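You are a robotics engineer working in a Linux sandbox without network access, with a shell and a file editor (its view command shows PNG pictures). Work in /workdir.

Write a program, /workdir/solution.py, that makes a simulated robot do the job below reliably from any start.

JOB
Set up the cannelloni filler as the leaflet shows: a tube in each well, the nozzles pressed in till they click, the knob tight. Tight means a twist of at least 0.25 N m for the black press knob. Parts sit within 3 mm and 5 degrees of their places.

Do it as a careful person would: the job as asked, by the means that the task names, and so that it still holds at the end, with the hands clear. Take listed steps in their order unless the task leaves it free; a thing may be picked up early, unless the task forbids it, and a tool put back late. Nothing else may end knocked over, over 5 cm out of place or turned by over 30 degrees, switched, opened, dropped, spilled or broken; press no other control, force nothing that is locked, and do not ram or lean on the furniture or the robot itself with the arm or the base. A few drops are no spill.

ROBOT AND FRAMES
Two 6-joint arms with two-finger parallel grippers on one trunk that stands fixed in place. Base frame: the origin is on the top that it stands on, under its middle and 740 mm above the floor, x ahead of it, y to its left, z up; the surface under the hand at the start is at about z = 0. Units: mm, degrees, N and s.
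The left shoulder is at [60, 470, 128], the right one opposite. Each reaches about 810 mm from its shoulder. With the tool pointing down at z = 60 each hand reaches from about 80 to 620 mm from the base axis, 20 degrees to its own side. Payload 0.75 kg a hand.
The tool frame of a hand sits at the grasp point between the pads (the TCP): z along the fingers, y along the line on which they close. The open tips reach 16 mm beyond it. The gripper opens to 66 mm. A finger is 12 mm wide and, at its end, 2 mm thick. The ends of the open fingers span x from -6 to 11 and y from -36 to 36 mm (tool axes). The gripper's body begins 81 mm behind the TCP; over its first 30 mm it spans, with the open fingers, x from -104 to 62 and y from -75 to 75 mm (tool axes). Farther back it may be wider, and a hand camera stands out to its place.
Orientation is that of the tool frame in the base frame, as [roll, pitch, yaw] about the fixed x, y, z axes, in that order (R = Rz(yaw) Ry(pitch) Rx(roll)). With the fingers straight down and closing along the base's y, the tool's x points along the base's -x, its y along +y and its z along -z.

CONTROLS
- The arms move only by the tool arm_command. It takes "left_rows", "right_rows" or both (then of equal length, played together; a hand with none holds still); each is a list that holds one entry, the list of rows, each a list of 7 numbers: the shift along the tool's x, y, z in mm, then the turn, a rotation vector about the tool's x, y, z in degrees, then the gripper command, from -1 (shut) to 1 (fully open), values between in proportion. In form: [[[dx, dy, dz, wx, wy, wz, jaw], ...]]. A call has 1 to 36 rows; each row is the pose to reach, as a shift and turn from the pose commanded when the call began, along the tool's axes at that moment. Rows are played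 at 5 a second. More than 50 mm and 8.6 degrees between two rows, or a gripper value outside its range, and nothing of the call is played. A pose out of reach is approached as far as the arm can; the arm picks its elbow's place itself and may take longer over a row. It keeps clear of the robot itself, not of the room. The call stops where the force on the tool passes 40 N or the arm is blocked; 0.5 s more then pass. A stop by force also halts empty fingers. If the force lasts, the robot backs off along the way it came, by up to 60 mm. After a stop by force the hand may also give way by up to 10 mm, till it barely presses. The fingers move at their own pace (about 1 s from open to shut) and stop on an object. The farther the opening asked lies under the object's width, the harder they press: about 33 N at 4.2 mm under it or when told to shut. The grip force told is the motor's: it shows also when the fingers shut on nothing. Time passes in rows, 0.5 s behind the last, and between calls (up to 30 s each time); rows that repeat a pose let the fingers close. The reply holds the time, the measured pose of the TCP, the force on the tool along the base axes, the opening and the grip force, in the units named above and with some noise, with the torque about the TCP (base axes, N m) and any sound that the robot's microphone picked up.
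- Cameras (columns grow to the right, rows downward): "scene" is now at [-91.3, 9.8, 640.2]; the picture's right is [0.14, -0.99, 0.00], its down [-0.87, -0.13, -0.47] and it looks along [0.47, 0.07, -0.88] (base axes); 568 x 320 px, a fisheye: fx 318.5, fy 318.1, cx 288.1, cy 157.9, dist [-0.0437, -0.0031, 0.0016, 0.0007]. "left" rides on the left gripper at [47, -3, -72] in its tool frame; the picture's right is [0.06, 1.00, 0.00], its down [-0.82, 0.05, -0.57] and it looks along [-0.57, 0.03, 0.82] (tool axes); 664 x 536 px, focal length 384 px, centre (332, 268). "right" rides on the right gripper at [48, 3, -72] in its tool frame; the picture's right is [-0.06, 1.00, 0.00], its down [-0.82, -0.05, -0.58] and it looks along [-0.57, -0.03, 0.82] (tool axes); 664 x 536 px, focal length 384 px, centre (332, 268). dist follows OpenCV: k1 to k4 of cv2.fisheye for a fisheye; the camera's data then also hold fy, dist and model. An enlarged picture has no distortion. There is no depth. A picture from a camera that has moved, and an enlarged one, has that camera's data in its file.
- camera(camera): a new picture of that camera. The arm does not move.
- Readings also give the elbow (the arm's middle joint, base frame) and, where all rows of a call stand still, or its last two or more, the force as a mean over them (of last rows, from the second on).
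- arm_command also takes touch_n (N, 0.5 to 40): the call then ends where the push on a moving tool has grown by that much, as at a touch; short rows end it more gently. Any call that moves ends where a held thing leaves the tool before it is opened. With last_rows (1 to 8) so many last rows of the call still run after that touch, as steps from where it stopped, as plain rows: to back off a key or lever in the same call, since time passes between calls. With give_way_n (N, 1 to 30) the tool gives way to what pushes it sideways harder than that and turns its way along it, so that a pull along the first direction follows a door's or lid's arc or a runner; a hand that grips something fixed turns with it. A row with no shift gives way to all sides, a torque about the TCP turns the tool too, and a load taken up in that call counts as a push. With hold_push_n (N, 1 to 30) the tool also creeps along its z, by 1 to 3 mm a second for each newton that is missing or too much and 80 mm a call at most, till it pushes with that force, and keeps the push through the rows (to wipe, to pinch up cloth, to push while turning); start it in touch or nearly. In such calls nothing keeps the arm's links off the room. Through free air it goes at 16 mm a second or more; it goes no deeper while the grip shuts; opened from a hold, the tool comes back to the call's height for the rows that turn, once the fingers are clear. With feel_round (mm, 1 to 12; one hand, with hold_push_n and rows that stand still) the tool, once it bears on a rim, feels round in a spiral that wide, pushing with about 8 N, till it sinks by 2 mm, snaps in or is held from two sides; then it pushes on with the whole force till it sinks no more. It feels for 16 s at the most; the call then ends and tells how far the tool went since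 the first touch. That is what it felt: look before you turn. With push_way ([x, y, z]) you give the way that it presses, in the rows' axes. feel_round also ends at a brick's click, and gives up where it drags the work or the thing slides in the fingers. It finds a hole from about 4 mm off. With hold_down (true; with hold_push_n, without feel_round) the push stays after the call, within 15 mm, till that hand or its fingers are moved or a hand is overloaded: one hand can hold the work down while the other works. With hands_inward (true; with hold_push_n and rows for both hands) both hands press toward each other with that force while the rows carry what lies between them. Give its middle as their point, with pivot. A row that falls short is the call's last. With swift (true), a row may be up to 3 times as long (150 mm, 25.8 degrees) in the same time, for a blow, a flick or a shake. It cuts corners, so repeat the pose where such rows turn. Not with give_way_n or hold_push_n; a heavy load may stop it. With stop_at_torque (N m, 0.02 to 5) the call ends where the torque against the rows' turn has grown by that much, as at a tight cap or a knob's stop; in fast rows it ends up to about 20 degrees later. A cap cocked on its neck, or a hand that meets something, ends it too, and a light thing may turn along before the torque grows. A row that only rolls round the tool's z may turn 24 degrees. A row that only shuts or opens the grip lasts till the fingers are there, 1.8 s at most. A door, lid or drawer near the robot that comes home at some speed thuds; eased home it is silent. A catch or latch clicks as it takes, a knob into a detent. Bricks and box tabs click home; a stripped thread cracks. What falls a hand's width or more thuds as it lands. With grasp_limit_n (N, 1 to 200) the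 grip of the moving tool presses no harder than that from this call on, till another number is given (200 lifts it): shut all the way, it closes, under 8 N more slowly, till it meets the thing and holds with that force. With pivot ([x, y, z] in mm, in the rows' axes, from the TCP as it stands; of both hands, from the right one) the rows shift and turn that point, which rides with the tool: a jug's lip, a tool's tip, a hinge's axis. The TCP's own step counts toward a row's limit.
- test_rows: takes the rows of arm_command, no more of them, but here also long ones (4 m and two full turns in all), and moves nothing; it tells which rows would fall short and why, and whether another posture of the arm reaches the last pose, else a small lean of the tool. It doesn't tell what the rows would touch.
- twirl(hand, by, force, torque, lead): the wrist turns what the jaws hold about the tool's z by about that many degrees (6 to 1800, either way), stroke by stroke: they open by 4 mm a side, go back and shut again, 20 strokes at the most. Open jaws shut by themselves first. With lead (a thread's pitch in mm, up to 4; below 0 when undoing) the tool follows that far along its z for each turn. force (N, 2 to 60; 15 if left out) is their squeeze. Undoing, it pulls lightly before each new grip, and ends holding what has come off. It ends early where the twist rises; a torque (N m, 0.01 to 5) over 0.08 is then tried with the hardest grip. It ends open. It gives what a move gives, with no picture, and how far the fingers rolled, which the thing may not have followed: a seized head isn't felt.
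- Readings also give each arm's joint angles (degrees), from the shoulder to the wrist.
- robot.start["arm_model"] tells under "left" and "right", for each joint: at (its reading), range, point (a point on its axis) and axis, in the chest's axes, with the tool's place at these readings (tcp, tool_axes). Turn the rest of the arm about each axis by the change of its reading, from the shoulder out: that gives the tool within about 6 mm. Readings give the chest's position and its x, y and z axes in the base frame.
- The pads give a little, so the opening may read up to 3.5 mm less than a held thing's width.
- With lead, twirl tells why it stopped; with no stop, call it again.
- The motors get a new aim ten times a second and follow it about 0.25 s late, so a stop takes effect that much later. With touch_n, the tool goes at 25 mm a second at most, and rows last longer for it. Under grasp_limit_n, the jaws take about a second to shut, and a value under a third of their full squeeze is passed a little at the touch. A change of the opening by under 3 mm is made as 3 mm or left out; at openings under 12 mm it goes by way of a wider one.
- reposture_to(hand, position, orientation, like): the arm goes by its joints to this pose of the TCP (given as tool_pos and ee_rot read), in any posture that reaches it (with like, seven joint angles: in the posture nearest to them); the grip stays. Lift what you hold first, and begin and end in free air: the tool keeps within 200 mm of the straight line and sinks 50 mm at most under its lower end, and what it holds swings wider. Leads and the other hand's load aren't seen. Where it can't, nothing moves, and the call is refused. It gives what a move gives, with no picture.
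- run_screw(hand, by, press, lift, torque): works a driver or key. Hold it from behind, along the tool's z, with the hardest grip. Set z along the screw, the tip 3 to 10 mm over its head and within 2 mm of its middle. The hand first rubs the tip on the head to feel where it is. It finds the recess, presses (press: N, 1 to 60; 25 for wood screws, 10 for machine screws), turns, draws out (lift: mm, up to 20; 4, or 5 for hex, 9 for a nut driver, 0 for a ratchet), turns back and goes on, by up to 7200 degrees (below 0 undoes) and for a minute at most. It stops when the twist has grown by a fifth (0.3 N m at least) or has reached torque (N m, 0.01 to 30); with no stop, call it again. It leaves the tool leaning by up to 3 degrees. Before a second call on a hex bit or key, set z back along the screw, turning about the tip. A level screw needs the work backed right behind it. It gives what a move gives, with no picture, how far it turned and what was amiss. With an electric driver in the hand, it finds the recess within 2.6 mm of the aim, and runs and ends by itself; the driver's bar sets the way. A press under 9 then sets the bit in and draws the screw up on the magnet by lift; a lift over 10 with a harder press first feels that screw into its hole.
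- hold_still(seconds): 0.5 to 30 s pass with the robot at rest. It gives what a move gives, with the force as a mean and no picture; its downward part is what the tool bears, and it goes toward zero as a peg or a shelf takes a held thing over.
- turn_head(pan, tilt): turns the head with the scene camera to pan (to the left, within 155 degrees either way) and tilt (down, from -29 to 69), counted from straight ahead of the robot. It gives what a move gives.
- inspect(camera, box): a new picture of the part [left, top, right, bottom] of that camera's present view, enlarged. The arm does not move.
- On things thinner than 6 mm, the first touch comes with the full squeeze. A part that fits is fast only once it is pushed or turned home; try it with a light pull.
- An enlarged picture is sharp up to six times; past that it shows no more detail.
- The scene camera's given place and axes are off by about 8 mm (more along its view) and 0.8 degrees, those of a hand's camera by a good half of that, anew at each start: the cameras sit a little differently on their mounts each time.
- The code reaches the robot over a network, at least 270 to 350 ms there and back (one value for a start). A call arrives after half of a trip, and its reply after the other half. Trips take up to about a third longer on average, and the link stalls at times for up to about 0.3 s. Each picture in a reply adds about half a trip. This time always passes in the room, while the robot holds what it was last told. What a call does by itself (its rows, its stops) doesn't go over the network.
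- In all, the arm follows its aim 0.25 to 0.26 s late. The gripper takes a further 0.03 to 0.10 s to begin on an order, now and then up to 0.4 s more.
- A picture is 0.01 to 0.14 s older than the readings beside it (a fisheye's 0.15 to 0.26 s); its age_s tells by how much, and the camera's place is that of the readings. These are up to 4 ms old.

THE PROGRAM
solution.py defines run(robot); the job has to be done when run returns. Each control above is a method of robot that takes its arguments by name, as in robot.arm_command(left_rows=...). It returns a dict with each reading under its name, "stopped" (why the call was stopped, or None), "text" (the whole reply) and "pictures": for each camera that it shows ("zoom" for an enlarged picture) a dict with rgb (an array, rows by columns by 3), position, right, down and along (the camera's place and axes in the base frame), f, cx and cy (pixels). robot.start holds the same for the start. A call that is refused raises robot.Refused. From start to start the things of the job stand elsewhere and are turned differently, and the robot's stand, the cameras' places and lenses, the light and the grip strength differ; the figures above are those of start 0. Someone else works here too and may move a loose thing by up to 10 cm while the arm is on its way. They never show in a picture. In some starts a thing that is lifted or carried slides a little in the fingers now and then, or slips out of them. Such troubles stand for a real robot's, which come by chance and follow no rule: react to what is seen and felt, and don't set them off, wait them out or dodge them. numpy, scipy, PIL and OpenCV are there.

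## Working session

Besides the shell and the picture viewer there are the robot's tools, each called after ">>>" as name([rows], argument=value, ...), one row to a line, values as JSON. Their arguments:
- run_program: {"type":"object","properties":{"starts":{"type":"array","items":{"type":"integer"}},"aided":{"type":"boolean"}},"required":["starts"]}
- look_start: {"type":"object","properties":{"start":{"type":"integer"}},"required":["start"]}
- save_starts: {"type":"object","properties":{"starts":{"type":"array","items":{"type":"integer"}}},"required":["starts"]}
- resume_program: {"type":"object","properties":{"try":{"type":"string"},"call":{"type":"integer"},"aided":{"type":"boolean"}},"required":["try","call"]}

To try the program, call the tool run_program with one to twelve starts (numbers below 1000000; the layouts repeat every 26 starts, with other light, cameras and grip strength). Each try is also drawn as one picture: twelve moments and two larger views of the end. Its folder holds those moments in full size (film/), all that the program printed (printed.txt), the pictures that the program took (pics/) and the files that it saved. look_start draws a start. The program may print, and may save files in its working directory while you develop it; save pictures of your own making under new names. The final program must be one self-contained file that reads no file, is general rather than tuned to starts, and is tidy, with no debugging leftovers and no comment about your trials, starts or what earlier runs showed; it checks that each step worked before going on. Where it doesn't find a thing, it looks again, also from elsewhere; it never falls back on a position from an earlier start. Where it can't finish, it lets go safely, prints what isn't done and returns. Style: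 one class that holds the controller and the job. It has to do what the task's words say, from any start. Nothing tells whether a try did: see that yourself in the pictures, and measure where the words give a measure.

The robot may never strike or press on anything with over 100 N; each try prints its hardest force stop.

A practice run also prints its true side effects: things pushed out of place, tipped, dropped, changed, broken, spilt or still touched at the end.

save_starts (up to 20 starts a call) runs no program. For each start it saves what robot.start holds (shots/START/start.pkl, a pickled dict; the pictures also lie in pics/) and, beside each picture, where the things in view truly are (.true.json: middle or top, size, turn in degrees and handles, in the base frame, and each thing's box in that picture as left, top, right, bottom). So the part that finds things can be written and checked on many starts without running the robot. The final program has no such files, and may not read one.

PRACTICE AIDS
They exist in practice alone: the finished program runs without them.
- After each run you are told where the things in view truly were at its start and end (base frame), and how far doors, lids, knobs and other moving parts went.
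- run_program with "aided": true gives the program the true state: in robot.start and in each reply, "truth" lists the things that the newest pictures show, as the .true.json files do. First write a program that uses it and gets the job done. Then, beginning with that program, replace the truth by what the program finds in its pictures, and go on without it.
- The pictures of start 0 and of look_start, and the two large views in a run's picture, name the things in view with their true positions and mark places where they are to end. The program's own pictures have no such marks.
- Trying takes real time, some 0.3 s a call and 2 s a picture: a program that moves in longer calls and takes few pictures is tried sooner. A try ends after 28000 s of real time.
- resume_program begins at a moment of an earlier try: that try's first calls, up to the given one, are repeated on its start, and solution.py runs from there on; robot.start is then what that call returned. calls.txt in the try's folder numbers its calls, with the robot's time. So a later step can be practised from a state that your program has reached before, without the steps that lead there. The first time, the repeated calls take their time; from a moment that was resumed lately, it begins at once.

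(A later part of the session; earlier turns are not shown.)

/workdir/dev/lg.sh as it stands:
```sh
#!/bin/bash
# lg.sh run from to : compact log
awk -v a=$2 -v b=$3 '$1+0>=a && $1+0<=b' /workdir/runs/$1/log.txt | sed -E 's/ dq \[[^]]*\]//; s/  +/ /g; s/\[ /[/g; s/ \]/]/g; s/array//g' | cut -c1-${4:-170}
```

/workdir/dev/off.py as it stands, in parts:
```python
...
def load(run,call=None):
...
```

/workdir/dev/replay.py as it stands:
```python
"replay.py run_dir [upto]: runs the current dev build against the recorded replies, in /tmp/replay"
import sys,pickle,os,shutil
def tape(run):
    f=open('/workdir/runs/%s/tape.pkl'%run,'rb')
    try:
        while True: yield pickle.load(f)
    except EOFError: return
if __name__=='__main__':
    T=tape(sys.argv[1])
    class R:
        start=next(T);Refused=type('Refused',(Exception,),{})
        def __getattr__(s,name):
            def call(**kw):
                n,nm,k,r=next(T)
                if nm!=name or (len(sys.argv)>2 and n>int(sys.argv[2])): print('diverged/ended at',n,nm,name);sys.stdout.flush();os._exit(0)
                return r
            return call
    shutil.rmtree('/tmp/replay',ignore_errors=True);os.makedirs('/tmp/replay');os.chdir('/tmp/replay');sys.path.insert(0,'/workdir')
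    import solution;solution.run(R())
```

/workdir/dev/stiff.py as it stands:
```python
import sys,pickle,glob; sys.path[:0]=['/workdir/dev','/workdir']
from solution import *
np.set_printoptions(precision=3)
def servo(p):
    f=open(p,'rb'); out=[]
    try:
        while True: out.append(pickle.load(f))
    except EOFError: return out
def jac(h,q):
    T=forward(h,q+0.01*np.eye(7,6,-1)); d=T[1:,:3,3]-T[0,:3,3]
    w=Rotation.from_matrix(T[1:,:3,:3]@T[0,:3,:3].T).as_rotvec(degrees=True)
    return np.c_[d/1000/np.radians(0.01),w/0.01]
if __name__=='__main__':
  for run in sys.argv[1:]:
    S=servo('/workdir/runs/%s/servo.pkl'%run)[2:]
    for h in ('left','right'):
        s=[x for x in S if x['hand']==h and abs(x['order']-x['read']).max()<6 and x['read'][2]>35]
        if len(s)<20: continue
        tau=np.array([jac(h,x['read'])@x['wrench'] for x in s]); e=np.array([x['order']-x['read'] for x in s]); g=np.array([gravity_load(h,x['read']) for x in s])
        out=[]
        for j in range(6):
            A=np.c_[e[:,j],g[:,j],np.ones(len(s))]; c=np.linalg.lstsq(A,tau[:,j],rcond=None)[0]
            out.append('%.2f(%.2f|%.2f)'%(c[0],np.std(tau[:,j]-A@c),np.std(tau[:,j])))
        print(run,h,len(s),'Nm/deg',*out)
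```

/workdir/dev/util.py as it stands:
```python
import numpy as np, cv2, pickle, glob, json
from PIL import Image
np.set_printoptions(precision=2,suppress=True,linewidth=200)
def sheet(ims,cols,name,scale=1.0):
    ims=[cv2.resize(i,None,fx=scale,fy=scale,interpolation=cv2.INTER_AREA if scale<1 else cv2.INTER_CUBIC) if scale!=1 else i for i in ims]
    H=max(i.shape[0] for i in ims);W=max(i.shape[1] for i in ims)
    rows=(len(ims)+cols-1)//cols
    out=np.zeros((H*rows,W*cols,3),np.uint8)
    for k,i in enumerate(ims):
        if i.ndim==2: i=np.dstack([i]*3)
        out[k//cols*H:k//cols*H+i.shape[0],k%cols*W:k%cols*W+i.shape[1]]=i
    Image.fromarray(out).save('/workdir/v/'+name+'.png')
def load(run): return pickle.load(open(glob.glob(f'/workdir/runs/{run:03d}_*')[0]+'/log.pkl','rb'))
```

```bash
cd /workdir && dev/lg.sh 014_start0 66 110; echo; dev/lg.sh 014_start3 88 130; echo; dev/lg.sh 014_start5 36 50
```

```text
 66 settle/nudge l 3 pad [405.8 294.4 19.8] err [-1.4 -0. -0.7] F [7.4 -0.6 -3.1] w 49.9 0.0
 67 settle/nudge l 3 pad [408.1 293.9 21.1] err [0.9 -0.5 0.1] F [1.7 0. -4.2] w 49.9 0.0
 68 pick/set_jaws l 3 pad [408.1 293.9 21.1] err [0. 0. 0.] F [1.4 -0.4 -0.6] w 31.0 33.0
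 69 pick/glide l 6 pad [405.7 295.6 44.2] err [-2.4 1.7 -1.9] F [2.1 -1.2 -6.3] w 31.0 33.5
 70 fit measure_grip disc share 0.88 n 210 [-0.2 0. 0.1 -0. 0.2 -0.1]
 71 travel/cross l 16 pad [319.6 6.8 229.9] err [0.3 -2.1 -4.4] F [8.4 -8.6 1.2] w 31.0 32.4
 72 fit measure_grip disc share 0.87 n 207 [-0.1 -0. -0. 0. 0.1 -0.]
 72 fit measure_anchor base share 0.00 n 0 [0. 0. 0. 0. 0. 0.]
 73 put/glide l 4 pad [320.6 10.6 225.7] err [1.2 1.7 0.4] F [8.5 -9. 0.3] w 31.0 32.8
 74 settle/nudge l 3 pad [319.3 8.8 224.9] err [0.1 -0.1 -0.8] F [-2.6 4.3 -3.8] w 31.0 33.2
 75 insert/nudge l 6 pad [318.8 9.5 214.8] err [-0.7 1. 2.5] F [-1.3 2.2 -1.3] w 31.0 32.9
 76 insert/glide l 9 pad [318.2 10.1 168.8] err [-1.1 1.2 -2.3] F [2.7 -3.7 0.5] w 31.0 33.2
 77 insert/glide l 9 pad [319. 9.2 133.6] err [-0.3 0.3 3.8] F [0. 0.3 1.] w 31.0 33.1
 78 fit measure_grip disc share 0.98 n 196 [0.1 -0. 0. 0. -0.1 -0.]
 79 let_go/set_jaws l 3 pad [319.7 8.7 132.7] err [0.4 -0.2 2.9] F [1.6 -0.5 2.8] w 40.8 0.1
 80 let_go/glide l 7 pad [324.7 30.1 171.6] err [-1.9 0.1 2.8] F [0.2 -2.4 -2.7] w 40.8 0.1
 81 fit check disc share 0.97 n 248 [-0.4 -0.1 -1.4 0. 0.3 -0.]
 81 ADVANCE nozzle cpu 32 wall 209
 81 PLAN nozzle 0.3s ('right', ([566.6, -374.8, 5.4]), 'tilt 33', 'cost 7.2', 'slot', ([-25. , -43.3, -20.]))
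 82 park/cross l 14 pad [374.1 419.2 288.8] err [0.5 -1. -0.2] F [6.3 -0.6 2.9] w 40.8 0.1
 83 travel/cross r 14 pad [515.2 -329.6 47.9] err [0.4 0. 1.4] F [1.4 1.7 2.3] w 37.2 0.2
 84 fit refit nozzle share 0.91 n 63 [-2.2 -1.7 -2.2 0.1 0.1 -0.3]
 84 fit refit nozzle share 0.98 n 86 [-1.3 -2.4 -1.6 -0.1 -0. 0.3]
 85 pick/glide r 4 pad [523.2 -338.5 30.8] err [0.5 1.4 0.1] F [0.3 1.9 2.] w 37.2 0.1
 86 pick/glide r 6 pad [536.1 -353.6 10.8] err [-0.1 -1.8 -1.1] F [-6.4 -2.1 2.2] w 37.2 0.1
 87 settle/nudge r 3 pad [535.8 -351.5 11.3] err [-0.3 0.3 -0.6] F [0. 0.2 -4.4] w 37.2 0.0
 88 pick/set_jaws r 3 pad [536.5 -351. 11.9] err [0.7 0.5 0.5] F [-0.5 -0.9 0.4] w 22.6 33.3
 89 pick/glide r 6 pad [535.2 -352.2 35.2] err [-0.6 -0.7 -1.1] F [-0.2 0.1 -3.8] w 22.6 32.3
 90 fit measure_grip nozzle share 0.84 n 42 [0.2 -0. -0.4 0. -0.2 0.]
 91 travel/cross r 19 pad [318.9 -39.4 169.4] err [-0.4 1.6 0.3] F [1.6 1.6 2.7] w 22.6 32.8
 92 fit measure_grip nozzle share 0.98 n 49 [-0. 0. 0. 0.1 -0.2 0.1]
 92 fit measure_anchor disc share 0.98 n 168 [-0. -0.3 0.5 0.1 -0.2 0.1]
 93 put/glide r 3 pad [320.1 -42.1 160.4] err [0.6 -0.8 -0.1] F [7.5 6.7 1.8] w 22.6 33.0
 94 settle/nudge r 3 pad [319.1 -40.9 161.9] err [-0.5 0.4 1.2] F [1.5 1.4 -2.9] w 22.6 32.7
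 95 insert/nudge r 6 pad [320.4 -40.9 148.6] err [0.4 -0.2 1.2] F [-3.6 -2.9 0.5] w 22.6 32.4
 96 insert/nudge r 8 pad [322.7 -40.5 128.2] err [1.5 -1.1 2.3] F [-3.6 -5.6 2.7] w 22.6 32.6
 97 press/nudge r 3 pad [323.1 -40.2 128.1] err [1.8 -0.9 4.8] F [-5.1 -7.5 4.3] w 22.6 32.7
 98 press/nudge r 3 pad [323.7 -40.1 128.] err [2.3 -0.9 7.7] F [-2.6 -6.2 8.2] w 22.6 32.8
 99 press/nudge r 3 pad [325. -40.2 127.7] err [3.3 -1.2 10.3] F [-5.8 -8.8 9.7] w 22.6 33.2
100 press/nudge r 3 pad [325.4 -39.9 127.5] err [3.7 -1.1 13.1] F [-8.6 -12.7 13.4] w 22.6 32.7
101 press/nudge r 3 pad [325.9 -39.8 127.6] err [4. -1.1 16.3] F [-4. -10.5 16.5] w 22.6 33.1
102 press/nudge r 3 pad [326.2 -39.7 127.1] err [4.1 -1.2 18.8] F [-9.1 -15.8 16.6] w 22.6 32.9
103 TEXT arm_command None heard: snap
103 press/nudge r 3 pad [326.5 -39.9 126.6] err [4.2 -1.6 21.3] F [-10.2 -16.8 19.1] w 22.6 33.3
104 press/nudge r 3 pad [326.5 -39.8 126.5] err [4.1 -1.5 24.3] F [-12.9 -20.1 20.7] w 22.6 33.5
105 press/nudge r 3 pad [326.9 -39.6 126.5] err [4.4 -1.6 27.3] F [-9.8 -17.3 24.] w 22.6 32.8
106 press/nudge r 10 pad [325.8 -40.7 126.8] err [4.7 -1.2 -0.5] F [8. 9. -1.1] w 22.6 33.4
107 let_go/set_jaws r 3 pad [324.6 -40.5 126.7] err [3.4 -0.9 -0.6] F [7.1 6.8 -0.7] w 32.6 0.1
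108 let_go/glide r 7 pad [333.2 -63.2 162.5] err [0.1 -2.9 -2.9] F [0.4 0.2 -4.1] w 32.6 0.0
109 fit check nozzle share 1.00 n 56 [-1.4 -4.2 -1.5 1.3 -1. -0.]
109 Traceback (most recent call last):

 88 fit measure_grip nozzle share 0.90 n 52 [0. 0.1 -0.2 0.1 0.2 0.1]
 88 fit measure_anchor disc share 0.95 n 211 [-0. 1.9 1.4 0. 0.2 -0.1]
 89 put/glide r 3 pad [322.6 -138. 161.] err [-0.5 0.7 0.] F [1.3 0.1 3.1] w 22.4 32.9
 90 settle/nudge r 3 pad [323. -138.5 158.8] err [-0.2 0.1 -1.9] F [0.3 -0.4 2.5] w 22.4 33.1
 91 insert/nudge r 5 pad [324.9 -138.1 148.4] err [0.9 0.1 0.3] F [-3.3 -2.8 0.1] w 22.4 32.9
 92 insert/nudge r 8 pad [328.4 -138.3 128.1] err [2.7 -1.2 1.7] F [-5.3 -4.9 1.6] w 22.4 32.9
 93 press/nudge r 3 pad [328.8 -138.1 127.9] err [3. -1.1 4.] F [-6.5 -6.8 5.3] w 22.4 33.1
 94 press/nudge r 3 pad [329.8 -138. 127.6] err [3.7 -1.1 6.8] F [-6.8 -8.4 8.1] w 22.4 33.4
 95 press/nudge r 3 pad [330.5 -137.8 127.5] err [4.2 -1.1 9.6] F [-4. -8.6 11.7] w 22.4 32.8
 96 press/nudge r 3 pad [330.8 -137.8 127.4] err [4.3 -1.2 12.6] F [-9.6 -11.8 15.3] w 22.4 33.5
 97 press/nudge r 3 pad [331.1 -137.8 127.4] err [4.4 -1.3 15.7] F [-10.5 -13.9 17.2] w 22.4 33.0
 98 TEXT arm_command None heard: snap
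 98 press/nudge r 3 pad [331.6 -137.8 127.3] err [4.6 -1.5 18.5] F [-11.3 -16.3 20.8] w 22.6 32.8
 99 press/nudge r 3 pad [331.8 -137.8 127.] err [4.6 -1.6 21.3] F [-14.7 -19.2 23.5] w 22.6 33.0
100 press/nudge r 3 pad [332.1 -137.7 126.8] err [4.6 -1.6 24.1] F [-14.1 -19.7 26.2] w 22.6 33.2
101 TEXT arm_command stopped in row 3 (right hand): the force on the tool passed its limit at 40 N (the readings are from after the stop); the commanded pose is now the m
101 press/nudge r 3 pad [331.8 -137.6 126.9] err [0. 0. 0.] F [-3.1 -2.1 4.] w 22.7 32.5
101 Traceback (most recent call last):

 36 fit calibrate_arm base share 0.97 n 526 [-0.5 -0.3 -0.3 -0.2 0.2 0.1]
 36 calib [324.6 -90.9] [-0.6 -0.2 0.2 1.6 0.2 0.2] [0. -1.1 0.7] [-0.6 -1.5 1.6 -0.2 0.5 -0.1]
 36 fit prepare base share 0.00 n 0 [0. 0. 0. 0. 0. 0.]
 36 fit prepare base share 0.82 n 549 [5.8 5. 10.2 1.3 0.6 -0.2]
 36 fit prepare base share 0.83 n 557 [4.6 0.6 11.8 1. 0.8 -0.4]
 36 SURVEY bas[325 -91 20] lea[536 -94 0] blo[261 -291 18] dis[423 172 16] pis[409 -297 20] bar[424 -576 28] tub[408 310 45] tub[175 -53 45] tub[165 32 45] tub[216 122 45
 36 ADVANCE sleeve cpu 30 wall 120
 36 PLAN sleeve 0.1s ('left', ([507.5, 309.4, -0.]), 'tilt 45', 'cost 6.6', 'slot', ([0., 0., 14.]))
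 37 park/cross r 21 pad [377.7 -419.6 288.6] err [0.9 -1.2 -0.2] F [-5.3 -0.1 -5.3] w 66.0 0.0
 38 travel/cross l 18 pad [502.5 339.8 119.7] err [0.5 -0.9 0.8] F [0.8 0.1 2.9] w 44.0 0.2
 39 fit refit sleeve share 0.96 n 110 [-5.1 -2.9 -1.6 0.2 -0.5 -0.3]
 40 pick/glide l 4 pad [499.9 326.2 103.5] err [1.1 1.8 -0.4] F [1.6 0.7 2.3] w 44.0 0.1
 41 pick/glide l 6 pad [501.3 306.5 86.3] err [-0.8 0.1 0.9] F [1.1 -0.5 3.] w 44.0 0.2
 42 pick/set_jaws l 3 pad [501.6 305.3 85.6] err [0.3 -1.2 -0.7] F [-0.2 0.4 2.2] w 27.1 12.8
 43 TEXT arm_command stopped in row 6 (left hand): the held thing left the tool; the commanded pose is now the measured one stopped in row 6 (left hand): the held thing l
 43 pick/glide l 6 pad [500. 304.1 112.2] err [0. 0. 0.] F [0.9 -0.2 0.1] w 0.0 2.6
 43 Traceback (most recent call last):
```

```bash
cd /workdir && dev/lg.sh 014_start10 92 140
```

```text
 92 settle/nudge l 3 pad [370.5 -66.3 164.] err [0.5 -0.2 1.6] F [11.2 -12.6 0.4] w 22.5 29.1
 93 insert/nudge l 6 pad [368.9 -65.8 146.7] err [-2. 0.9 -1.7] F [-8.6 10.6 -2.7] w 22.5 28.8
 94 insert/nudge l 8 pad [370.7 -68. 129.7] err [-1. -0.4 2.9] F [-1.9 1.1 0.9] w 22.5 29.8
 95 press/nudge l 3 pad [371. -68.9 129.2] err [-0.8 -1.1 4.8] F [2.4 -3.1 3.6] w 22.5 29.4
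 96 press/nudge l 3 pad [371.2 -69.1 128.7] err [-0.7 -1.2 7.3] F [-1. 1.8 2.] w 22.5 28.9
 97 press/nudge l 3 pad [371.7 -70.2 128.1] err [-0.4 -2.2 9.8] F [4. -3.5 7.5] w 22.5 29.1
 98 press/nudge l 3 pad [371.8 -70.6 128.2] err [-0.3 -2.5 12.9] F [-8.8 9.6 4.2] w 22.5 29.3
 99 press/nudge l 3 pad [371.9 -70.6 128.4] err [-0.3 -2.4 16.1] F [-0.5 2.1 7.6] w 22.5 29.0
100 press/nudge l 3 pad [372.2 -71.2 128.2] err [-0.1 -2.8 19.] F [4.3 -1.8 13.3] w 22.5 29.5
101 press/nudge l 3 pad [372.8 -71.8 128.1] err [0.4 -3.3 21.8] F [3. -1.3 15.2] w 22.5 28.9
102 press/nudge l 3 pad [372.8 -71.9 128.1] err [0.2 -3.3 24.8] F [-2.3 4.4 13.] w 22.5 29.1
103 TEXT arm_command None heard: snap
103 press/nudge l 3 pad [372.4 -72.2 127.3] err [-0.2 -3.4 27.] F [1.1 1.1 14.8] w 22.5 29.0
104 press/nudge l 10 pad [370.4 -68.2 127.3] err [-1.2 -0.6 -1.] F [6.9 -7.5 -2.] w 22.5 28.6
105 let_go/set_jaws l 3 pad [370.6 -67.7 128.3] err [-1.1 -0.1 -0.] F [12.4 -13.3 0.5] w 32.5 0.0
106 let_go/glide l 7 pad [382.8 -41.7 162.9] err [-2.1 1. -0.6] F [2.2 -1.4 -3.6] w 32.5 0.0
107 fit check nozzle share 0.98 n 55 [1.3 1.3 -0.6 -0.1 0.3 0.]
107 ADVANCE nozzle cpu 33 wall 264
107 PLAN nozzle 0.3s ('right', ([6.8, -269.2, 5.5]), 'tilt 33', 'cost 7.7', 'slot', ([-50., 0., -20.]))
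108 park/cross l 15 pad [384.7 418.1 288.3] err [0.9 0. 0.5] F [5.2 -1.4 4.] w 32.5 0.1
110 travel/cross r 41 pad [32.7 -203.7 47.9] err [0.2 1.7 1.4] F [0.4 1.2 1.9] w 37.5 0.1
111 fit refit nozzle share 0.88 n 61 [2.7 -3.2 -0.3 0.1 -0. -1.2]
112 pick/glide r 4 pad [30.3 -220.5 30.9] err [-0.5 0.6 -1.6] F [1.1 7. -2.2] w 37.5 0.0
113 pick/glide r 6 pad [24.3 -237.6 14.5] err [0.5 0.1 0.7] F [0.7 2. 1.4] w 37.5 0.0
114 pick/set_jaws r 3 pad [23.9 -237.9 14.1] err [-0.3 -0.2 -0.4] F [-0.1 0.2 2.4] w 22.8 29.4
115 pick/glide r 6 pad [24.2 -239.6 38.6] err [-0. -2. -0.9] F [0. -0.4 -4.8] w 22.8 29.9
116 fit measure_grip nozzle share 0.98 n 43 [0.3 -0. -0.5 -0. -0. -0.]
118 travel/cross r 52 pad [327.1 -141.8 170.8] err [0.7 -0.1 1.3] F [0.6 0.3 2.7] w 22.8 28.9
119 fit measure_grip nozzle share 0.98 n 42 [-0.1 -0. 0.2 -0. -0. -0.]
119 fit measure_anchor disc share 0.96 n 154 [-0.1 0.7 0.4 0.2 0. -2.1]
120 put/glide r 4 pad [324.2 -141.1 159.7] err [0.2 0.8 -1.5] F [7.6 3.5 1.3] w 22.8 29.0
121 insert/nudge r 5 pad [324.9 -141. 149.4] err [-0.1 0.1 1.3] F [1.2 -0.5 3.] w 22.8 29.1
122 insert/nudge r 8 pad [328. -141.1 128.7] err [1.4 -1.1 2.2] F [-7.1 -8.1 1.3] w 22.8 29.1
123 press/nudge r 3 pad [328.3 -141.2 128.6] err [1.5 -1.3 4.6] F [-5.9 -5.5 4.3] w 22.8 29.5
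124 press/nudge r 3 pad [328.8 -141. 128.2] err [1.9 -1.3 7.2] F [-6.2 -8.3 7.3] w 22.8 28.4
125 press/nudge r 3 pad [329.5 -140.7 127.7] err [2.3 -1.2 9.8] F [-8. -9.9 12.2] w 22.8 28.7
126 press/nudge r 3 pad [330. -140.8 127.7] err [2.6 -1.4 12.8] F [-8.6 -11. 14.9] w 22.8 28.9
127 press/nudge r 3 pad [330.5 -140.7 127.7] err [2.9 -1.4 15.8] F [-10.8 -13.8 18.1] w 22.8 29.4
128 press/nudge r 3 pad [331.1 -140.8 127.5] err [3.2 -1.7 18.7] F [-9.9 -13.4 21.6] w 22.8 29.3
129 TEXT arm_command None heard: snap
129 press/nudge r 3 pad [331.6 -140.6 127.6] err [3.6 -1.7 21.8] F [-12. -16.8 22.9] w 22.8 29.3
130 press/nudge r 3 pad [332.7 -140.8 127.5] err [4.5 -2.1 24.7] F [-15.4 -19.4 26.2] w 23.0 28.9
131 press/nudge r 3 pad [333.4 -140.7 127.5] err [4.9 -2. 27.8] F [-15.1 -20.9 29.1] w 23.0 28.8
132 press/nudge r 10 pad [331.8 -141.4 128.2] err [5.3 -1.3 0.1] F [7.9 5.2 -2.3] w 23.0 28.7
133 let_go/set_jaws r 3 pad [328.4 -140.5 128.3] err [2. -0.5 0.3] F [7.2 4.2 -1.6] w 33.0 0.0
134 let_go/glide r 7 pad [336. -161.6 165.3] err [-2.5 -0.8 -0.8] F [0.4 0.9 -4.1] w 33.0 0.1
135 fit check nozzle share 1.00 n 57 [-1. -4. -1.2 1.2 -0.8 -0.]
135 Traceback (most recent call last):
```

```bash
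cd /workdir && cat > /tmp/a.py <<'E'
import sys; sys.path[:0]=['/workdir/dev']
from stiff import *
np.set_printoptions(precision=2,suppress=True,linewidth=200)
for run,a,b in (('014_start0',95,107),('014_start3',91,100),('014_start10',93,105),('014_start10',121,133)):
    print(run)
    for x in servo('/workdir/runs/%s/servo.pkl'%run):
        if a<=x['call']<=b:
            h=x['hand']; print(x['call'],'e',x['order']-x['read'],'tau',jac(h,x['read'])@x['wrench'],'M',np.array(x['wrench'][3:]), 'q' if x['call']==a else '', x['read'] if x['call']==a else '')
E
python /tmp/a.py
```

```text
014_start0
95 e [-0.1  -0.17 -0.72  0.15 -0.12  0.19] tau [ 0.85 -0.36  0.92 -0.07  0.99 -0.07] M [-0.09 -0.01  0.1 ] q [ 45.1   19.43  82.87  36.21  67.27 105.72]
96 e [ 0.01  0.06 -0.85  0.27  0.01 -0.01] tau [ 0.02 -1.45  0.66 -0.09  1.17 -0.02] M [0.02 0.01 0.02]  
97 e [ 0.13  0.08 -0.5   0.07 -0.43  0.04] tau [ 0.09 -2.37  0.62 -0.13  1.49 -0.04] M [ 0.   -0.13 -0.03]  
98 e [ 0.22  0.44 -0.6  -0.11 -0.3   0.41] tau [-0.39 -4.   -1.03  0.23  1.22 -0.08] M [-0.15  0.09  0.2 ]  
99 e [ 0.42  0.71 -0.63 -0.37 -0.26  0.58] tau [ 0.09 -5.05 -0.78  0.41  1.75 -0.07] M [ 0.04 -0.05  0.04]  
100 e [ 0.47  0.87 -0.39 -0.43 -0.53  0.45] tau [ 0.19 -6.99 -0.89  0.51  2.55 -0.08] M [ 0.03 -0.1   0.03]  
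101 e [ 0.51  1.19 -0.32 -0.42 -0.6   0.43] tau [-0.96 -8.17 -2.76  0.73  1.87 -0.09] M [-0.14  0.14  0.24]  
102 e [ 0.56  1.42 -0.24 -0.48 -0.75  0.42] tau [-0.32 -8.53 -1.23  0.46  3.09 -0.15] M [-0.05 -0.04  0.17]  
103 e [ 0.62  1.76 -0.34 -0.56 -0.76  1.05] tau [-0.04 -9.7  -1.6   0.72  3.49 -0.17] M [-0.07  0.06  0.27]  
104 e [ 0.64  2.03 -0.25 -0.6  -0.94  0.97] tau [  0.05 -10.82  -1.37   0.66   3.97  -0.21] M [ 0.05 -0.19  0.12]  
105 e [ 0.71  2.36 -0.26 -0.73 -0.99  1.01] tau [ -0.3  -12.09  -3.13   1.12   3.5   -0.19] M [-0.13  0.07  0.32]  
106 e [ 0.43 -1.88 -0.06 -0.22  0.18  0.54] tau [-1.01  0.61 -2.64  0.4  -2.42  0.01] M [ 0.11 -0.06 -0.09]  
107 e [ 0.25 -1.84 -0.07 -0.02  0.11  0.27] tau [-1.24  0.36 -2.27  0.22 -2.06 -0.01] M [ 0.12 -0.08 -0.08]  
014_start3
91 e [ 0.01 -0.33 -0.67  0.32 -0.06  0.12] tau [ 0.45 -0.02  1.24 -0.26  0.94 -0.01] M [0.02 0.14 0.13] q [ 32.41   5.59 109.25  48.16  61.41  83.  ]
92 e [ 0.31 -0.19 -0.61  0.32 -0.13  0.23] tau [ 0.31 -0.77  1.44 -0.47  1.08 -0.04] M [-0.03 -0.17 -0.08]  
93 e [ 0.37  0.02 -0.52  0.21 -0.25  0.37] tau [ 0.2  -2.27  0.91 -0.29  1.47 -0.06] M [-0.03 -0.19 -0.07]  
94 e [ 0.48  0.29 -0.42  0.09 -0.38  0.39] tau [-0.17 -3.43  0.36 -0.02  1.67 -0.04] M [ 0.12 -0.14 -0.1 ]  
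95 e [ 0.6   0.62 -0.43 -0.17 -0.42  0.44] tau [-0.91 -4.62 -1.09  0.25  1.57 -0.04] M [0.   0.09 0.13]  
96 e [ 0.67  1.   -0.44 -0.29 -0.52  0.44] tau [-0.08 -6.29 -0.53  0.25  2.61 -0.12] M [ 0.02 -0.16  0.02]  
97 e [ 0.73  1.43 -0.5  -0.4  -0.55  0.57] tau [-0.27 -6.98 -0.48  0.22  3.05 -0.13] M [ 0.03 -0.07  0.11]  
98 e [ 0.8   1.67 -0.28 -0.31 -0.9   0.83] tau [-0.65 -8.5  -1.03  0.34  3.4  -0.19] M [ 0.09 -0.11  0.14]  
99 e [ 0.85  1.99 -0.2  -0.27 -1.1   0.92] tau [-0.46 -9.65 -0.63  0.52  4.19 -0.13] M [ 0.29 -0.08  0.02]  
100 e [ 0.89  2.44 -0.32 -0.43 -1.05  0.93] tau [ -0.78 -10.71  -1.45   0.61   4.13  -0.15] M [ 0.12 -0.15  0.03]  
014_start10
93 e [ 0.14 -0.63 -0.38  0.2  -0.25 -0.17] tau [ 1.09  1.05  2.65 -0.39  2.55 -0.05] M [-0.13 -0.12  0.08] q [ 47.51  45.42  42.04  38.13  80.01 109.61]
94 e [ 0.12 -0.69 -0.16  0.23 -0.46  0.12] tau [ 0.71 -0.49  0.08  0.17  0.49 -0.01] M [ 0.09  0.01 -0.06]  
95 e [ 0.11 -0.38 -0.47  0.1  -0.02  0.51] tau [-0.19 -1.94 -1.62  0.35 -0.68  0.01] M [ 0.22  0.02 -0.09]  
96 e [ 0.12 -0.17 -0.45  0.07 -0.02  0.08] tau [ 0.07 -1.1  -0.26  0.12  0.48 -0.02] M [ 0.13  0.04 -0.11]  
97 e [ 0.18  0.18 -0.89 -0.4   0.56  0.45] tau [-0.89 -4.37 -3.24  0.81 -1.15 -0.03] M [ 0.08  0.05 -0.11]  
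98 e [ 0.16 -0.11  0.28 -0.25 -0.27 -0.22] tau [ 1.51 -2.86  0.26  0.63  2.2  -0.04] M [-0.2  -0.08  0.09]  
99 e [ 0.18  0.32  0.   -0.32 -0.12  0.02] tau [-0.27 -4.52 -2.23  0.83  0.24 -0.04] M [ 0.02  0.09 -0.13]  
100 e [ 0.23  0.69 -0.32 -0.6   0.19  0.25] tau [-1.59 -7.86 -5.01  1.33 -1.14 -0.01] M [ 0.09  0.08 -0.11]  
101 e [ 0.26  1.   -0.47 -0.75  0.47  0.52] tau [-1.05 -9.03 -5.49  1.69 -0.95 -0.02] M [ 0.07  0.09 -0.12]  
102 e [ 0.28  1.14 -0.23 -0.8   0.21  0.14] tau [-0.17 -7.98 -3.81  1.44  0.42 -0.06] M [-0.07 -0.05 -0.01]  
103 e [ 0.28  1.44 -0.47 -0.98  0.32  1.21] tau [-0.74 -9.03 -5.11  1.57 -0.45 -0.21] M [-0.04 -0.09 -0.19]  
104 e [ 0.11 -2.61  0.2   0.14 -0.2  -0.  ] tau [-1.38  1.14 -0.99 -0.19 -2.13  0.02] M [-0.17 -0.04  0.12]  
105 e [ 0.16 -2.34 -0.15  0.06 -0.04  0.11] tau [-2.22 -0.06 -2.81  0.03 -3.49 -0.02] M [ 0.02  0.06 -0.08]  
014_start10
121 e [-0.09 -0.12 -0.15  0.27  0.06  0.04] tau [-0.42 -1.08 -0.99  0.11 -0.03 -0.03] M [-0.1   0.06  0.1 ] q [ 34.53   7.75 100.23  36.97  69.93  94.58]
122 e [ 0.25 -0.1  -0.75  0.11 -0.12  0.33] tau [ 0.02 -0.78  2.33 -0.65  1.81 -0.02] M [ 0.08 -0.09 -0.06]  
123 e [ 0.28  0.24 -0.76  0.12 -0.14  0.36] tau [ 0.43 -1.85  0.9  -0.07  1.58 -0.03] M [ 0.   -0.01  0.03]  
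124 e [ 0.34  0.43 -0.53  0.09 -0.42  0.34] tau [-0.32 -3.17  0.45 -0.09  1.8  -0.01] M [ 0.07 -0.06 -0.05]  
125 e [ 0.43  0.65 -0.41 -0.05 -0.56  0.41] tau [-0.13 -5.24 -0.36  0.29  2.34 -0.07] M [ 0.11 -0.08  0.  ]  
126 e [ 0.58  1.02 -0.43 -0.27 -0.64  0.59] tau [-0.22 -6.36 -0.85  0.42  2.59 -0.1 ] M [ 0.1  -0.1   0.03]  
127 e [ 0.64  1.42 -0.43 -0.37 -0.66  0.69] tau [-0.25 -7.7  -0.85  0.53  3.31 -0.12] M [ 0.17 -0.04  0.06]  
128 e [ 0.72  1.71 -0.29 -0.35 -0.89  0.81] tau [-0.25 -8.91 -1.91  0.84  3.46 -0.16] M [0.04 0.12 0.25]  
129 e [ 0.83  2.1  -0.32 -0.56 -0.92  1.02] tau [-0.65 -9.69 -1.51  0.65  3.9  -0.16] M [ 0.17 -0.03  0.12]  
130 e [ 0.96  2.38 -0.16 -0.57 -1.12  0.94] tau [ -0.29 -11.19  -1.4    0.61   4.69  -0.23] M [ 0.07 -0.21  0.13]  
131 e [ 1.07  2.56  0.11 -0.67 -1.52  1.03] tau [ -0.87 -12.38  -2.05   0.89   4.86  -0.16] M [ 0.21 -0.09  0.07]  
132 e [ 0.59 -1.75  0.03 -0.02  0.35  0.14] tau [-1.31  0.68 -2.26  0.23 -2.28 -0.04] M [ 0.23 -0.29 -0.2 ]  
133 e [ 0.21 -1.57 -0.15  0.06  0.19  0.04] tau [-1.22  0.66 -1.87  0.06 -1.77 -0.02] M [ 0.02 -0.09 -0.04]  
```

```bash
cd /workdir && cat > /tmp/a.py <<'E'
import sys; sys.path[:0]=['/workdir/dev']
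from stiff import *
from replay import tape
np.set_printoptions(precision=2,suppress=True,linewidth=200)
E=[];Tq=[]
for run,a,b in (('014_start0',95,107),('014_start3',91,100),('014_start10',93,105),('014_start10',121,133)):
    T=tape(run); next(T); R={n:r for n,nm,k,r in T if a<=n<=b}
    print(run); e=[];t=[]
    for x in servo('/workdir/runs/%s/servo.pkl'%run):
        if a<=x['call']<=b:
            h=x['hand']; q=np.delete(R[x['call']][h+'_joint angles'],2); e.append(x['order']-q); t.append(jac(h,q)@x['wrench'])
            if run=='014_start10': print(x['call'],'e',e[-1],'tau',t[-1],'ik-joint',x['read']-q)
    e=np.array(e);t=np.array(t);E.append(e-e.mean(0));Tq.append(t-t.mean(0))
E=np.vstack(E);Tq=np.vstack(Tq)
for j in range(6): print(j+1,'corr %.2f'%np.corrcoef(E[:,j],Tq[:,j])[0,1],'C',(E[:,j]@Tq[:,j])/(Tq[:,j]@Tq[:,j]),(E[:,j]@E[:,j])/(E[:,j]@Tq[:,j]))
E
python /tmp/a.py
```

```text
014_start0
014_start3
014_start10
93 e [ 0.15 -0.5  -0.54  0.13 -0.14 -0.06] tau [ 1.09  1.04  2.65 -0.39  2.55 -0.05] ik-joint [ 0.01  0.12 -0.16 -0.07  0.11  0.11]
94 e [ 0.15 -0.68 -0.24  0.13 -0.34  0.24] tau [ 0.71 -0.49  0.08  0.17  0.49 -0.01] ik-joint [ 0.03  0.01 -0.09 -0.1   0.12  0.11]
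95 e [ 0.15 -0.41 -0.4   0.03 -0.04  0.54] tau [-0.19 -1.94 -1.62  0.35 -0.68  0.01] ik-joint [ 0.04 -0.03  0.08 -0.07 -0.02  0.02]
96 e [ 0.15 -0.19 -0.47  0.03  0.06  0.14] tau [ 0.07 -1.1  -0.26  0.12  0.48 -0.02] ik-joint [ 0.03 -0.02 -0.02 -0.03  0.08  0.06]
97 e [ 0.15  0.13 -0.85 -0.47  0.46  0.54] tau [-0.89 -4.37 -3.23  0.81 -1.15 -0.03] ik-joint [-0.03 -0.05  0.05 -0.07 -0.1   0.09]
98 e [ 0.15 -0.04  0.17 -0.37 -0.24 -0.06] tau [ 1.51 -2.87  0.26  0.63  2.2  -0.04] ik-joint [-0.01  0.08 -0.11 -0.12  0.03  0.16]
99 e [ 0.15  0.29 -0.02 -0.37 -0.04  0.04] tau [-0.27 -4.52 -2.23  0.83  0.24 -0.04] ik-joint [-0.04 -0.03 -0.02 -0.04  0.08  0.02]
100 e [ 0.25  0.63 -0.31 -0.67  0.26  0.34] tau [-1.59 -7.86 -5.01  1.34 -1.14 -0.01] ik-joint [ 0.02 -0.06  0.01 -0.06  0.06  0.09]
101 e [ 0.25  0.96 -0.4  -0.77  0.46  0.54] tau [-1.05 -9.04 -5.49  1.69 -0.95 -0.02] ik-joint [-0.01 -0.03  0.07 -0.02 -0.01  0.02]
102 e [ 0.25  1.1  -0.21 -0.87  0.26  0.14] tau [-0.17 -7.98 -3.81  1.44  0.42 -0.06] ik-joint [-0.03 -0.04  0.02 -0.07  0.05 -0.  ]
103 e [ 0.25  1.44 -0.51 -0.97  0.26  1.24] tau [-0.74 -9.02 -5.1   1.57 -0.44 -0.21] ik-joint [-0.03  0.   -0.04  0.01 -0.06  0.03]
104 e [ 0.15 -2.53 -0.05  0.03 -0.04  0.14] tau [-1.37  1.14 -0.99 -0.18 -2.13  0.02] ik-joint [ 0.04  0.08 -0.25 -0.1   0.16  0.14]
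105 e [ 0.15 -2.33 -0.15  0.03 -0.04  0.14] tau [-2.23 -0.06 -2.81  0.03 -3.49 -0.02] ik-joint [-0.02  0.01  0.   -0.02 -0.    0.03]
014_start10
121 e [-0.06 -0.07 -0.23  0.23  0.09  0.22] tau [-0.42 -1.08 -0.99  0.11 -0.03 -0.03] ik-joint [ 0.03  0.05 -0.07 -0.03  0.03  0.18]
122 e [ 0.24 -0.14 -0.78  0.13 -0.11  0.42] tau [ 0.02 -0.77  2.33 -0.65  1.81 -0.02] ik-joint [-0.   -0.03 -0.03  0.01  0.01  0.09]
123 e [ 0.24  0.25 -0.73  0.12 -0.11  0.42] tau [ 0.43 -1.86  0.9  -0.07  1.58 -0.03] ik-joint [-0.04  0.01  0.03  0.01  0.03  0.06]
124 e [ 0.34  0.42 -0.49  0.12 -0.41  0.32] tau [-0.32 -3.18  0.44 -0.09  1.8  -0.01] ik-joint [-0.   -0.01  0.04  0.03  0.01 -0.02]
125 e [ 0.44  0.68 -0.46 -0.08 -0.61  0.52] tau [-0.13 -5.23 -0.36  0.29  2.35 -0.07] ik-joint [ 0.02  0.04 -0.05 -0.03 -0.05  0.11]
126 e [ 0.54  1.06 -0.43 -0.28 -0.61  0.62] tau [-0.21 -6.37 -0.86  0.42  2.59 -0.1 ] ik-joint [-0.03  0.03 -0.   -0.01  0.03  0.03]
127 e [ 0.64  1.43 -0.41 -0.38 -0.71  0.82] tau [-0.25 -7.7  -0.86  0.54  3.31 -0.12] ik-joint [ 0.    0.01  0.03 -0.01 -0.05  0.13]
128 e [ 0.74  1.71 -0.29 -0.38 -0.91  0.82] tau [-0.25 -8.91 -1.91  0.84  3.46 -0.16] ik-joint [ 0.03 -0.    0.01 -0.03 -0.02  0.01]
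129 e [ 0.84  2.08 -0.37 -0.58 -0.91  1.12] tau [-0.65 -9.68 -1.49  0.65  3.91 -0.16] ik-joint [ 0.02 -0.02 -0.05 -0.02  0.01  0.1 ]
130 e [ 0.94  2.36 -0.16 -0.58 -1.11  1.02] tau [ -0.28 -11.19  -1.4    0.62   4.69  -0.23] ik-joint [-0.02 -0.02  0.   -0.01  0.01  0.08]
131 e [ 1.04  2.55  0.15 -0.68 -1.51  1.02] tau [ -0.87 -12.39  -2.05   0.9    4.85  -0.16] ik-joint [-0.02 -0.01  0.04 -0.01  0.01 -0.01]
132 e [ 0.64 -1.81  0.11 -0.07  0.29  0.22] tau [-1.3   0.68 -2.26  0.23 -2.28 -0.04] ik-joint [ 0.06 -0.06  0.07 -0.05 -0.06  0.08]
133 e [ 0.24 -1.61 -0.19  0.03  0.29  0.22] tau [-1.22  0.66 -1.88  0.07 -1.77 -0.02] ik-joint [ 0.04 -0.04 -0.05 -0.03  0.1   0.18]
1 corr -0.28 C -0.09664496182897842 -1.2579924943347518
2 corr -0.93 C -0.27835305502384167 -0.3188326941597986
3 corr -0.35 C -0.050614364314498665 -0.4140121894716105
4 corr -0.92 C -0.6403296729973526 -0.7619116407892036
5 corr -0.84 C -0.18837818110149043 -0.268196651938282
6 corr -0.80 C -4.13547634605226 -6.532708816055111
```

```bash
cd /workdir && python - <<'E'
import sys; sys.path[:0]=['/workdir/dev']
from replay import tape
T=tape('014_start0'); next(T)
for n,nm,k,r in T:
    if n==103: print({k:(v if k not in('text','pictures') else '') for k,v in r.items()})
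E
grep -h SURVEY runs/014*/log.txt runs/013*/log.txt | sed -E 's/\[[^]]*\]//g' | sort | uniq -c; python - <<'E'
import json,glob
for p in sorted(glob.glob('/workdir/shots/*/pics/*scene*.true.json'))[:2]:
    t=json.load(open(p)); print(p,[ (x.get('name')) for x in (t if isinstance(t,list) else t.get('things',[]))])
E
cat dev/t.py | head -30
```

```text
{'stopped': None, 'text': '', 'time': 249.2, 'left_tool_pos': [381.9, 418.2, 299.7], 'left_ee_rot': [-179.8, -0.4, 179.9], 'left_ft_force': [7.2, -1.7, 3.2], 'left_wrist_torque': [-0.08, -0.12, -0.01], 'left_grip_width': 40.8, 'left_finger_force': 0.0, 'left_joint angles': [9.0, -4.6, 0.0, 81.7, 0.3, 103.4, 8.9], 'left_elbow': [94.9, 465.1, 432.0], 'right_tool_pos': [337.6, -42.8, 143.4], 'right_ee_rot': [-173.4, -35.2, 105.4], 'right_ft_force': [-10.2, -16.8, 19.1], 'right_wrist_torque': [-0.07, 0.06, 0.27], 'right_grip_width': 22.6, 'right_finger_force': 33.3, 'right_joint angles': [44.4, 22.9, 0.0, 81.7, 37.0, 68.0, 104.8], 'right_elbow': [182.9, -350.0, 381.2], "right joints allow a turn about the tool's z of": [70.0, -280.0], 'chest position': [0.1, 0.2, 128.2], 'chest axes': [[1.0, 0.0, 0.0002], [0.0, 1.0, 0.0], [-0.0002, 0.0, 1.0]], 'head pan, tilt': [-0.1, 62.1], 'heard': 'snap', 'pictures': ''}
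      8   8 SURVEY bas lea blo dis pis bar tub tub tub tub tub tub sle noz noz noz noz noz noz kno
      1  35 SURVEY bas lea blo dis pis bar tub tub tub tub tub tub sle noz noz noz noz noz noz kno
      5  36 SURVEY bas lea blo dis pis bar tub tub tub tub tub tub sle noz noz noz noz noz noz kno
      2  37 SURVEY bas lea blo dis pis bar tub tub tub tub tub tub sle noz noz noz noz noz noz kno
/workdir/shots/0/pics/000_scene.true.json ['cannelloni tube', 'cannelloni tube', 'cannelloni tube', 'cannelloni tube', 'cannelloni tube', 'cannelloni tube', 'black spacer sleeve', 'white nozzle disc', 'clear barrel', 'blue piston', 'red nozzle', 'red nozzle', 'red nozzle', 'red nozzle', 'red nozzle', 'red nozzle']
/workdir/shots/1/pics/000_scene.true.json ['cannelloni tube', 'cannelloni tube', 'cannelloni tube', 'cannelloni tube', 'cannelloni tube', 'cannelloni tube', 'black spacer sleeve', 'white nozzle disc', 'clear barrel', 'blue piston', 'red nozzle', 'red nozzle', 'red nozzle', 'red nozzle', 'red nozzle', 'red nozzle']
from util import *
import time,sys
exec(''.join(open(f).read() for f in sorted(glob.glob('/workdir/src/[1-9]_*.py'))))
def campose(p):
    T=np.eye(4);T[:3]=np.c_[p['right'],p['down'],p['along'],p['position']];return T
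for s in map(int,sys.argv[1:]):
    L=pickle.load(open(f'/workdir/runs/009_start{s}/log.pkl','rb'));E=[e for e in L if e['kind']=='shot' and e['tag']=='zoom']
    F=Filler(Record(start=E[0]['r']))
    V=[make_view(e['pic'],campose(e['pic']),F.robot_parts(F.arms)) for e in E]
    F.measure_table(V);F.discover(V,('base','leaflet','block'));F.survey(V);F.base=F.things[0];print(s,F.base.pose[:2,3],[len(F.viewpoints(a,apply(F.base.pose,[0,0,20]),(230,300),28)) for a in F.arms])
    for k in STEPS:
        out=[];t=time.time()
        while F.loose(k):
            p=F.plan(k)
            if not p: out.append('NONE%s'%F.loose(k)[0].pose[:2,3].round());F.forget(F.loose(k)[0]);continue
            a=p.arm;th=p.thing;out.append('%s%s%.0f(%.0f)'%('RELAY-' if p.slot is None else '',a.hand[0],180-tilt_of(p.grip),p.cost))
            try:
                F.route(a,F.solve(a,p.stance@p.grip@shift(z=-45)),44)
                g=a.goal;a.goal=F.solve(a,shift(z=25)@p.stance@p.grip);a.held=th;a.grip=p.grip
                if p.slot is not None:
                    an=F.slots(k)[0];sl=F.best_spin(a,an.pose,p.slot@turn(Z,np.arange(0,360,60 if k=='disc' else 5.)));F.route(a,F.solve(a,shift(z=F.hover(k))@an.pose@sl@a.grip),28)
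            except RuntimeError as e: out.append('['+str(e)+']')
            a.held=None;a.goal=F.joints(a)
            if p.slot is None: th.pose=p.spot
            else: th.pose=F.slots(k)[0].pose@p.slot;th.placed=True
        print('  ',k,'%.1fs'%(time.time()-t),*out)
        if k=='disc' and F.remaining(k): break
```

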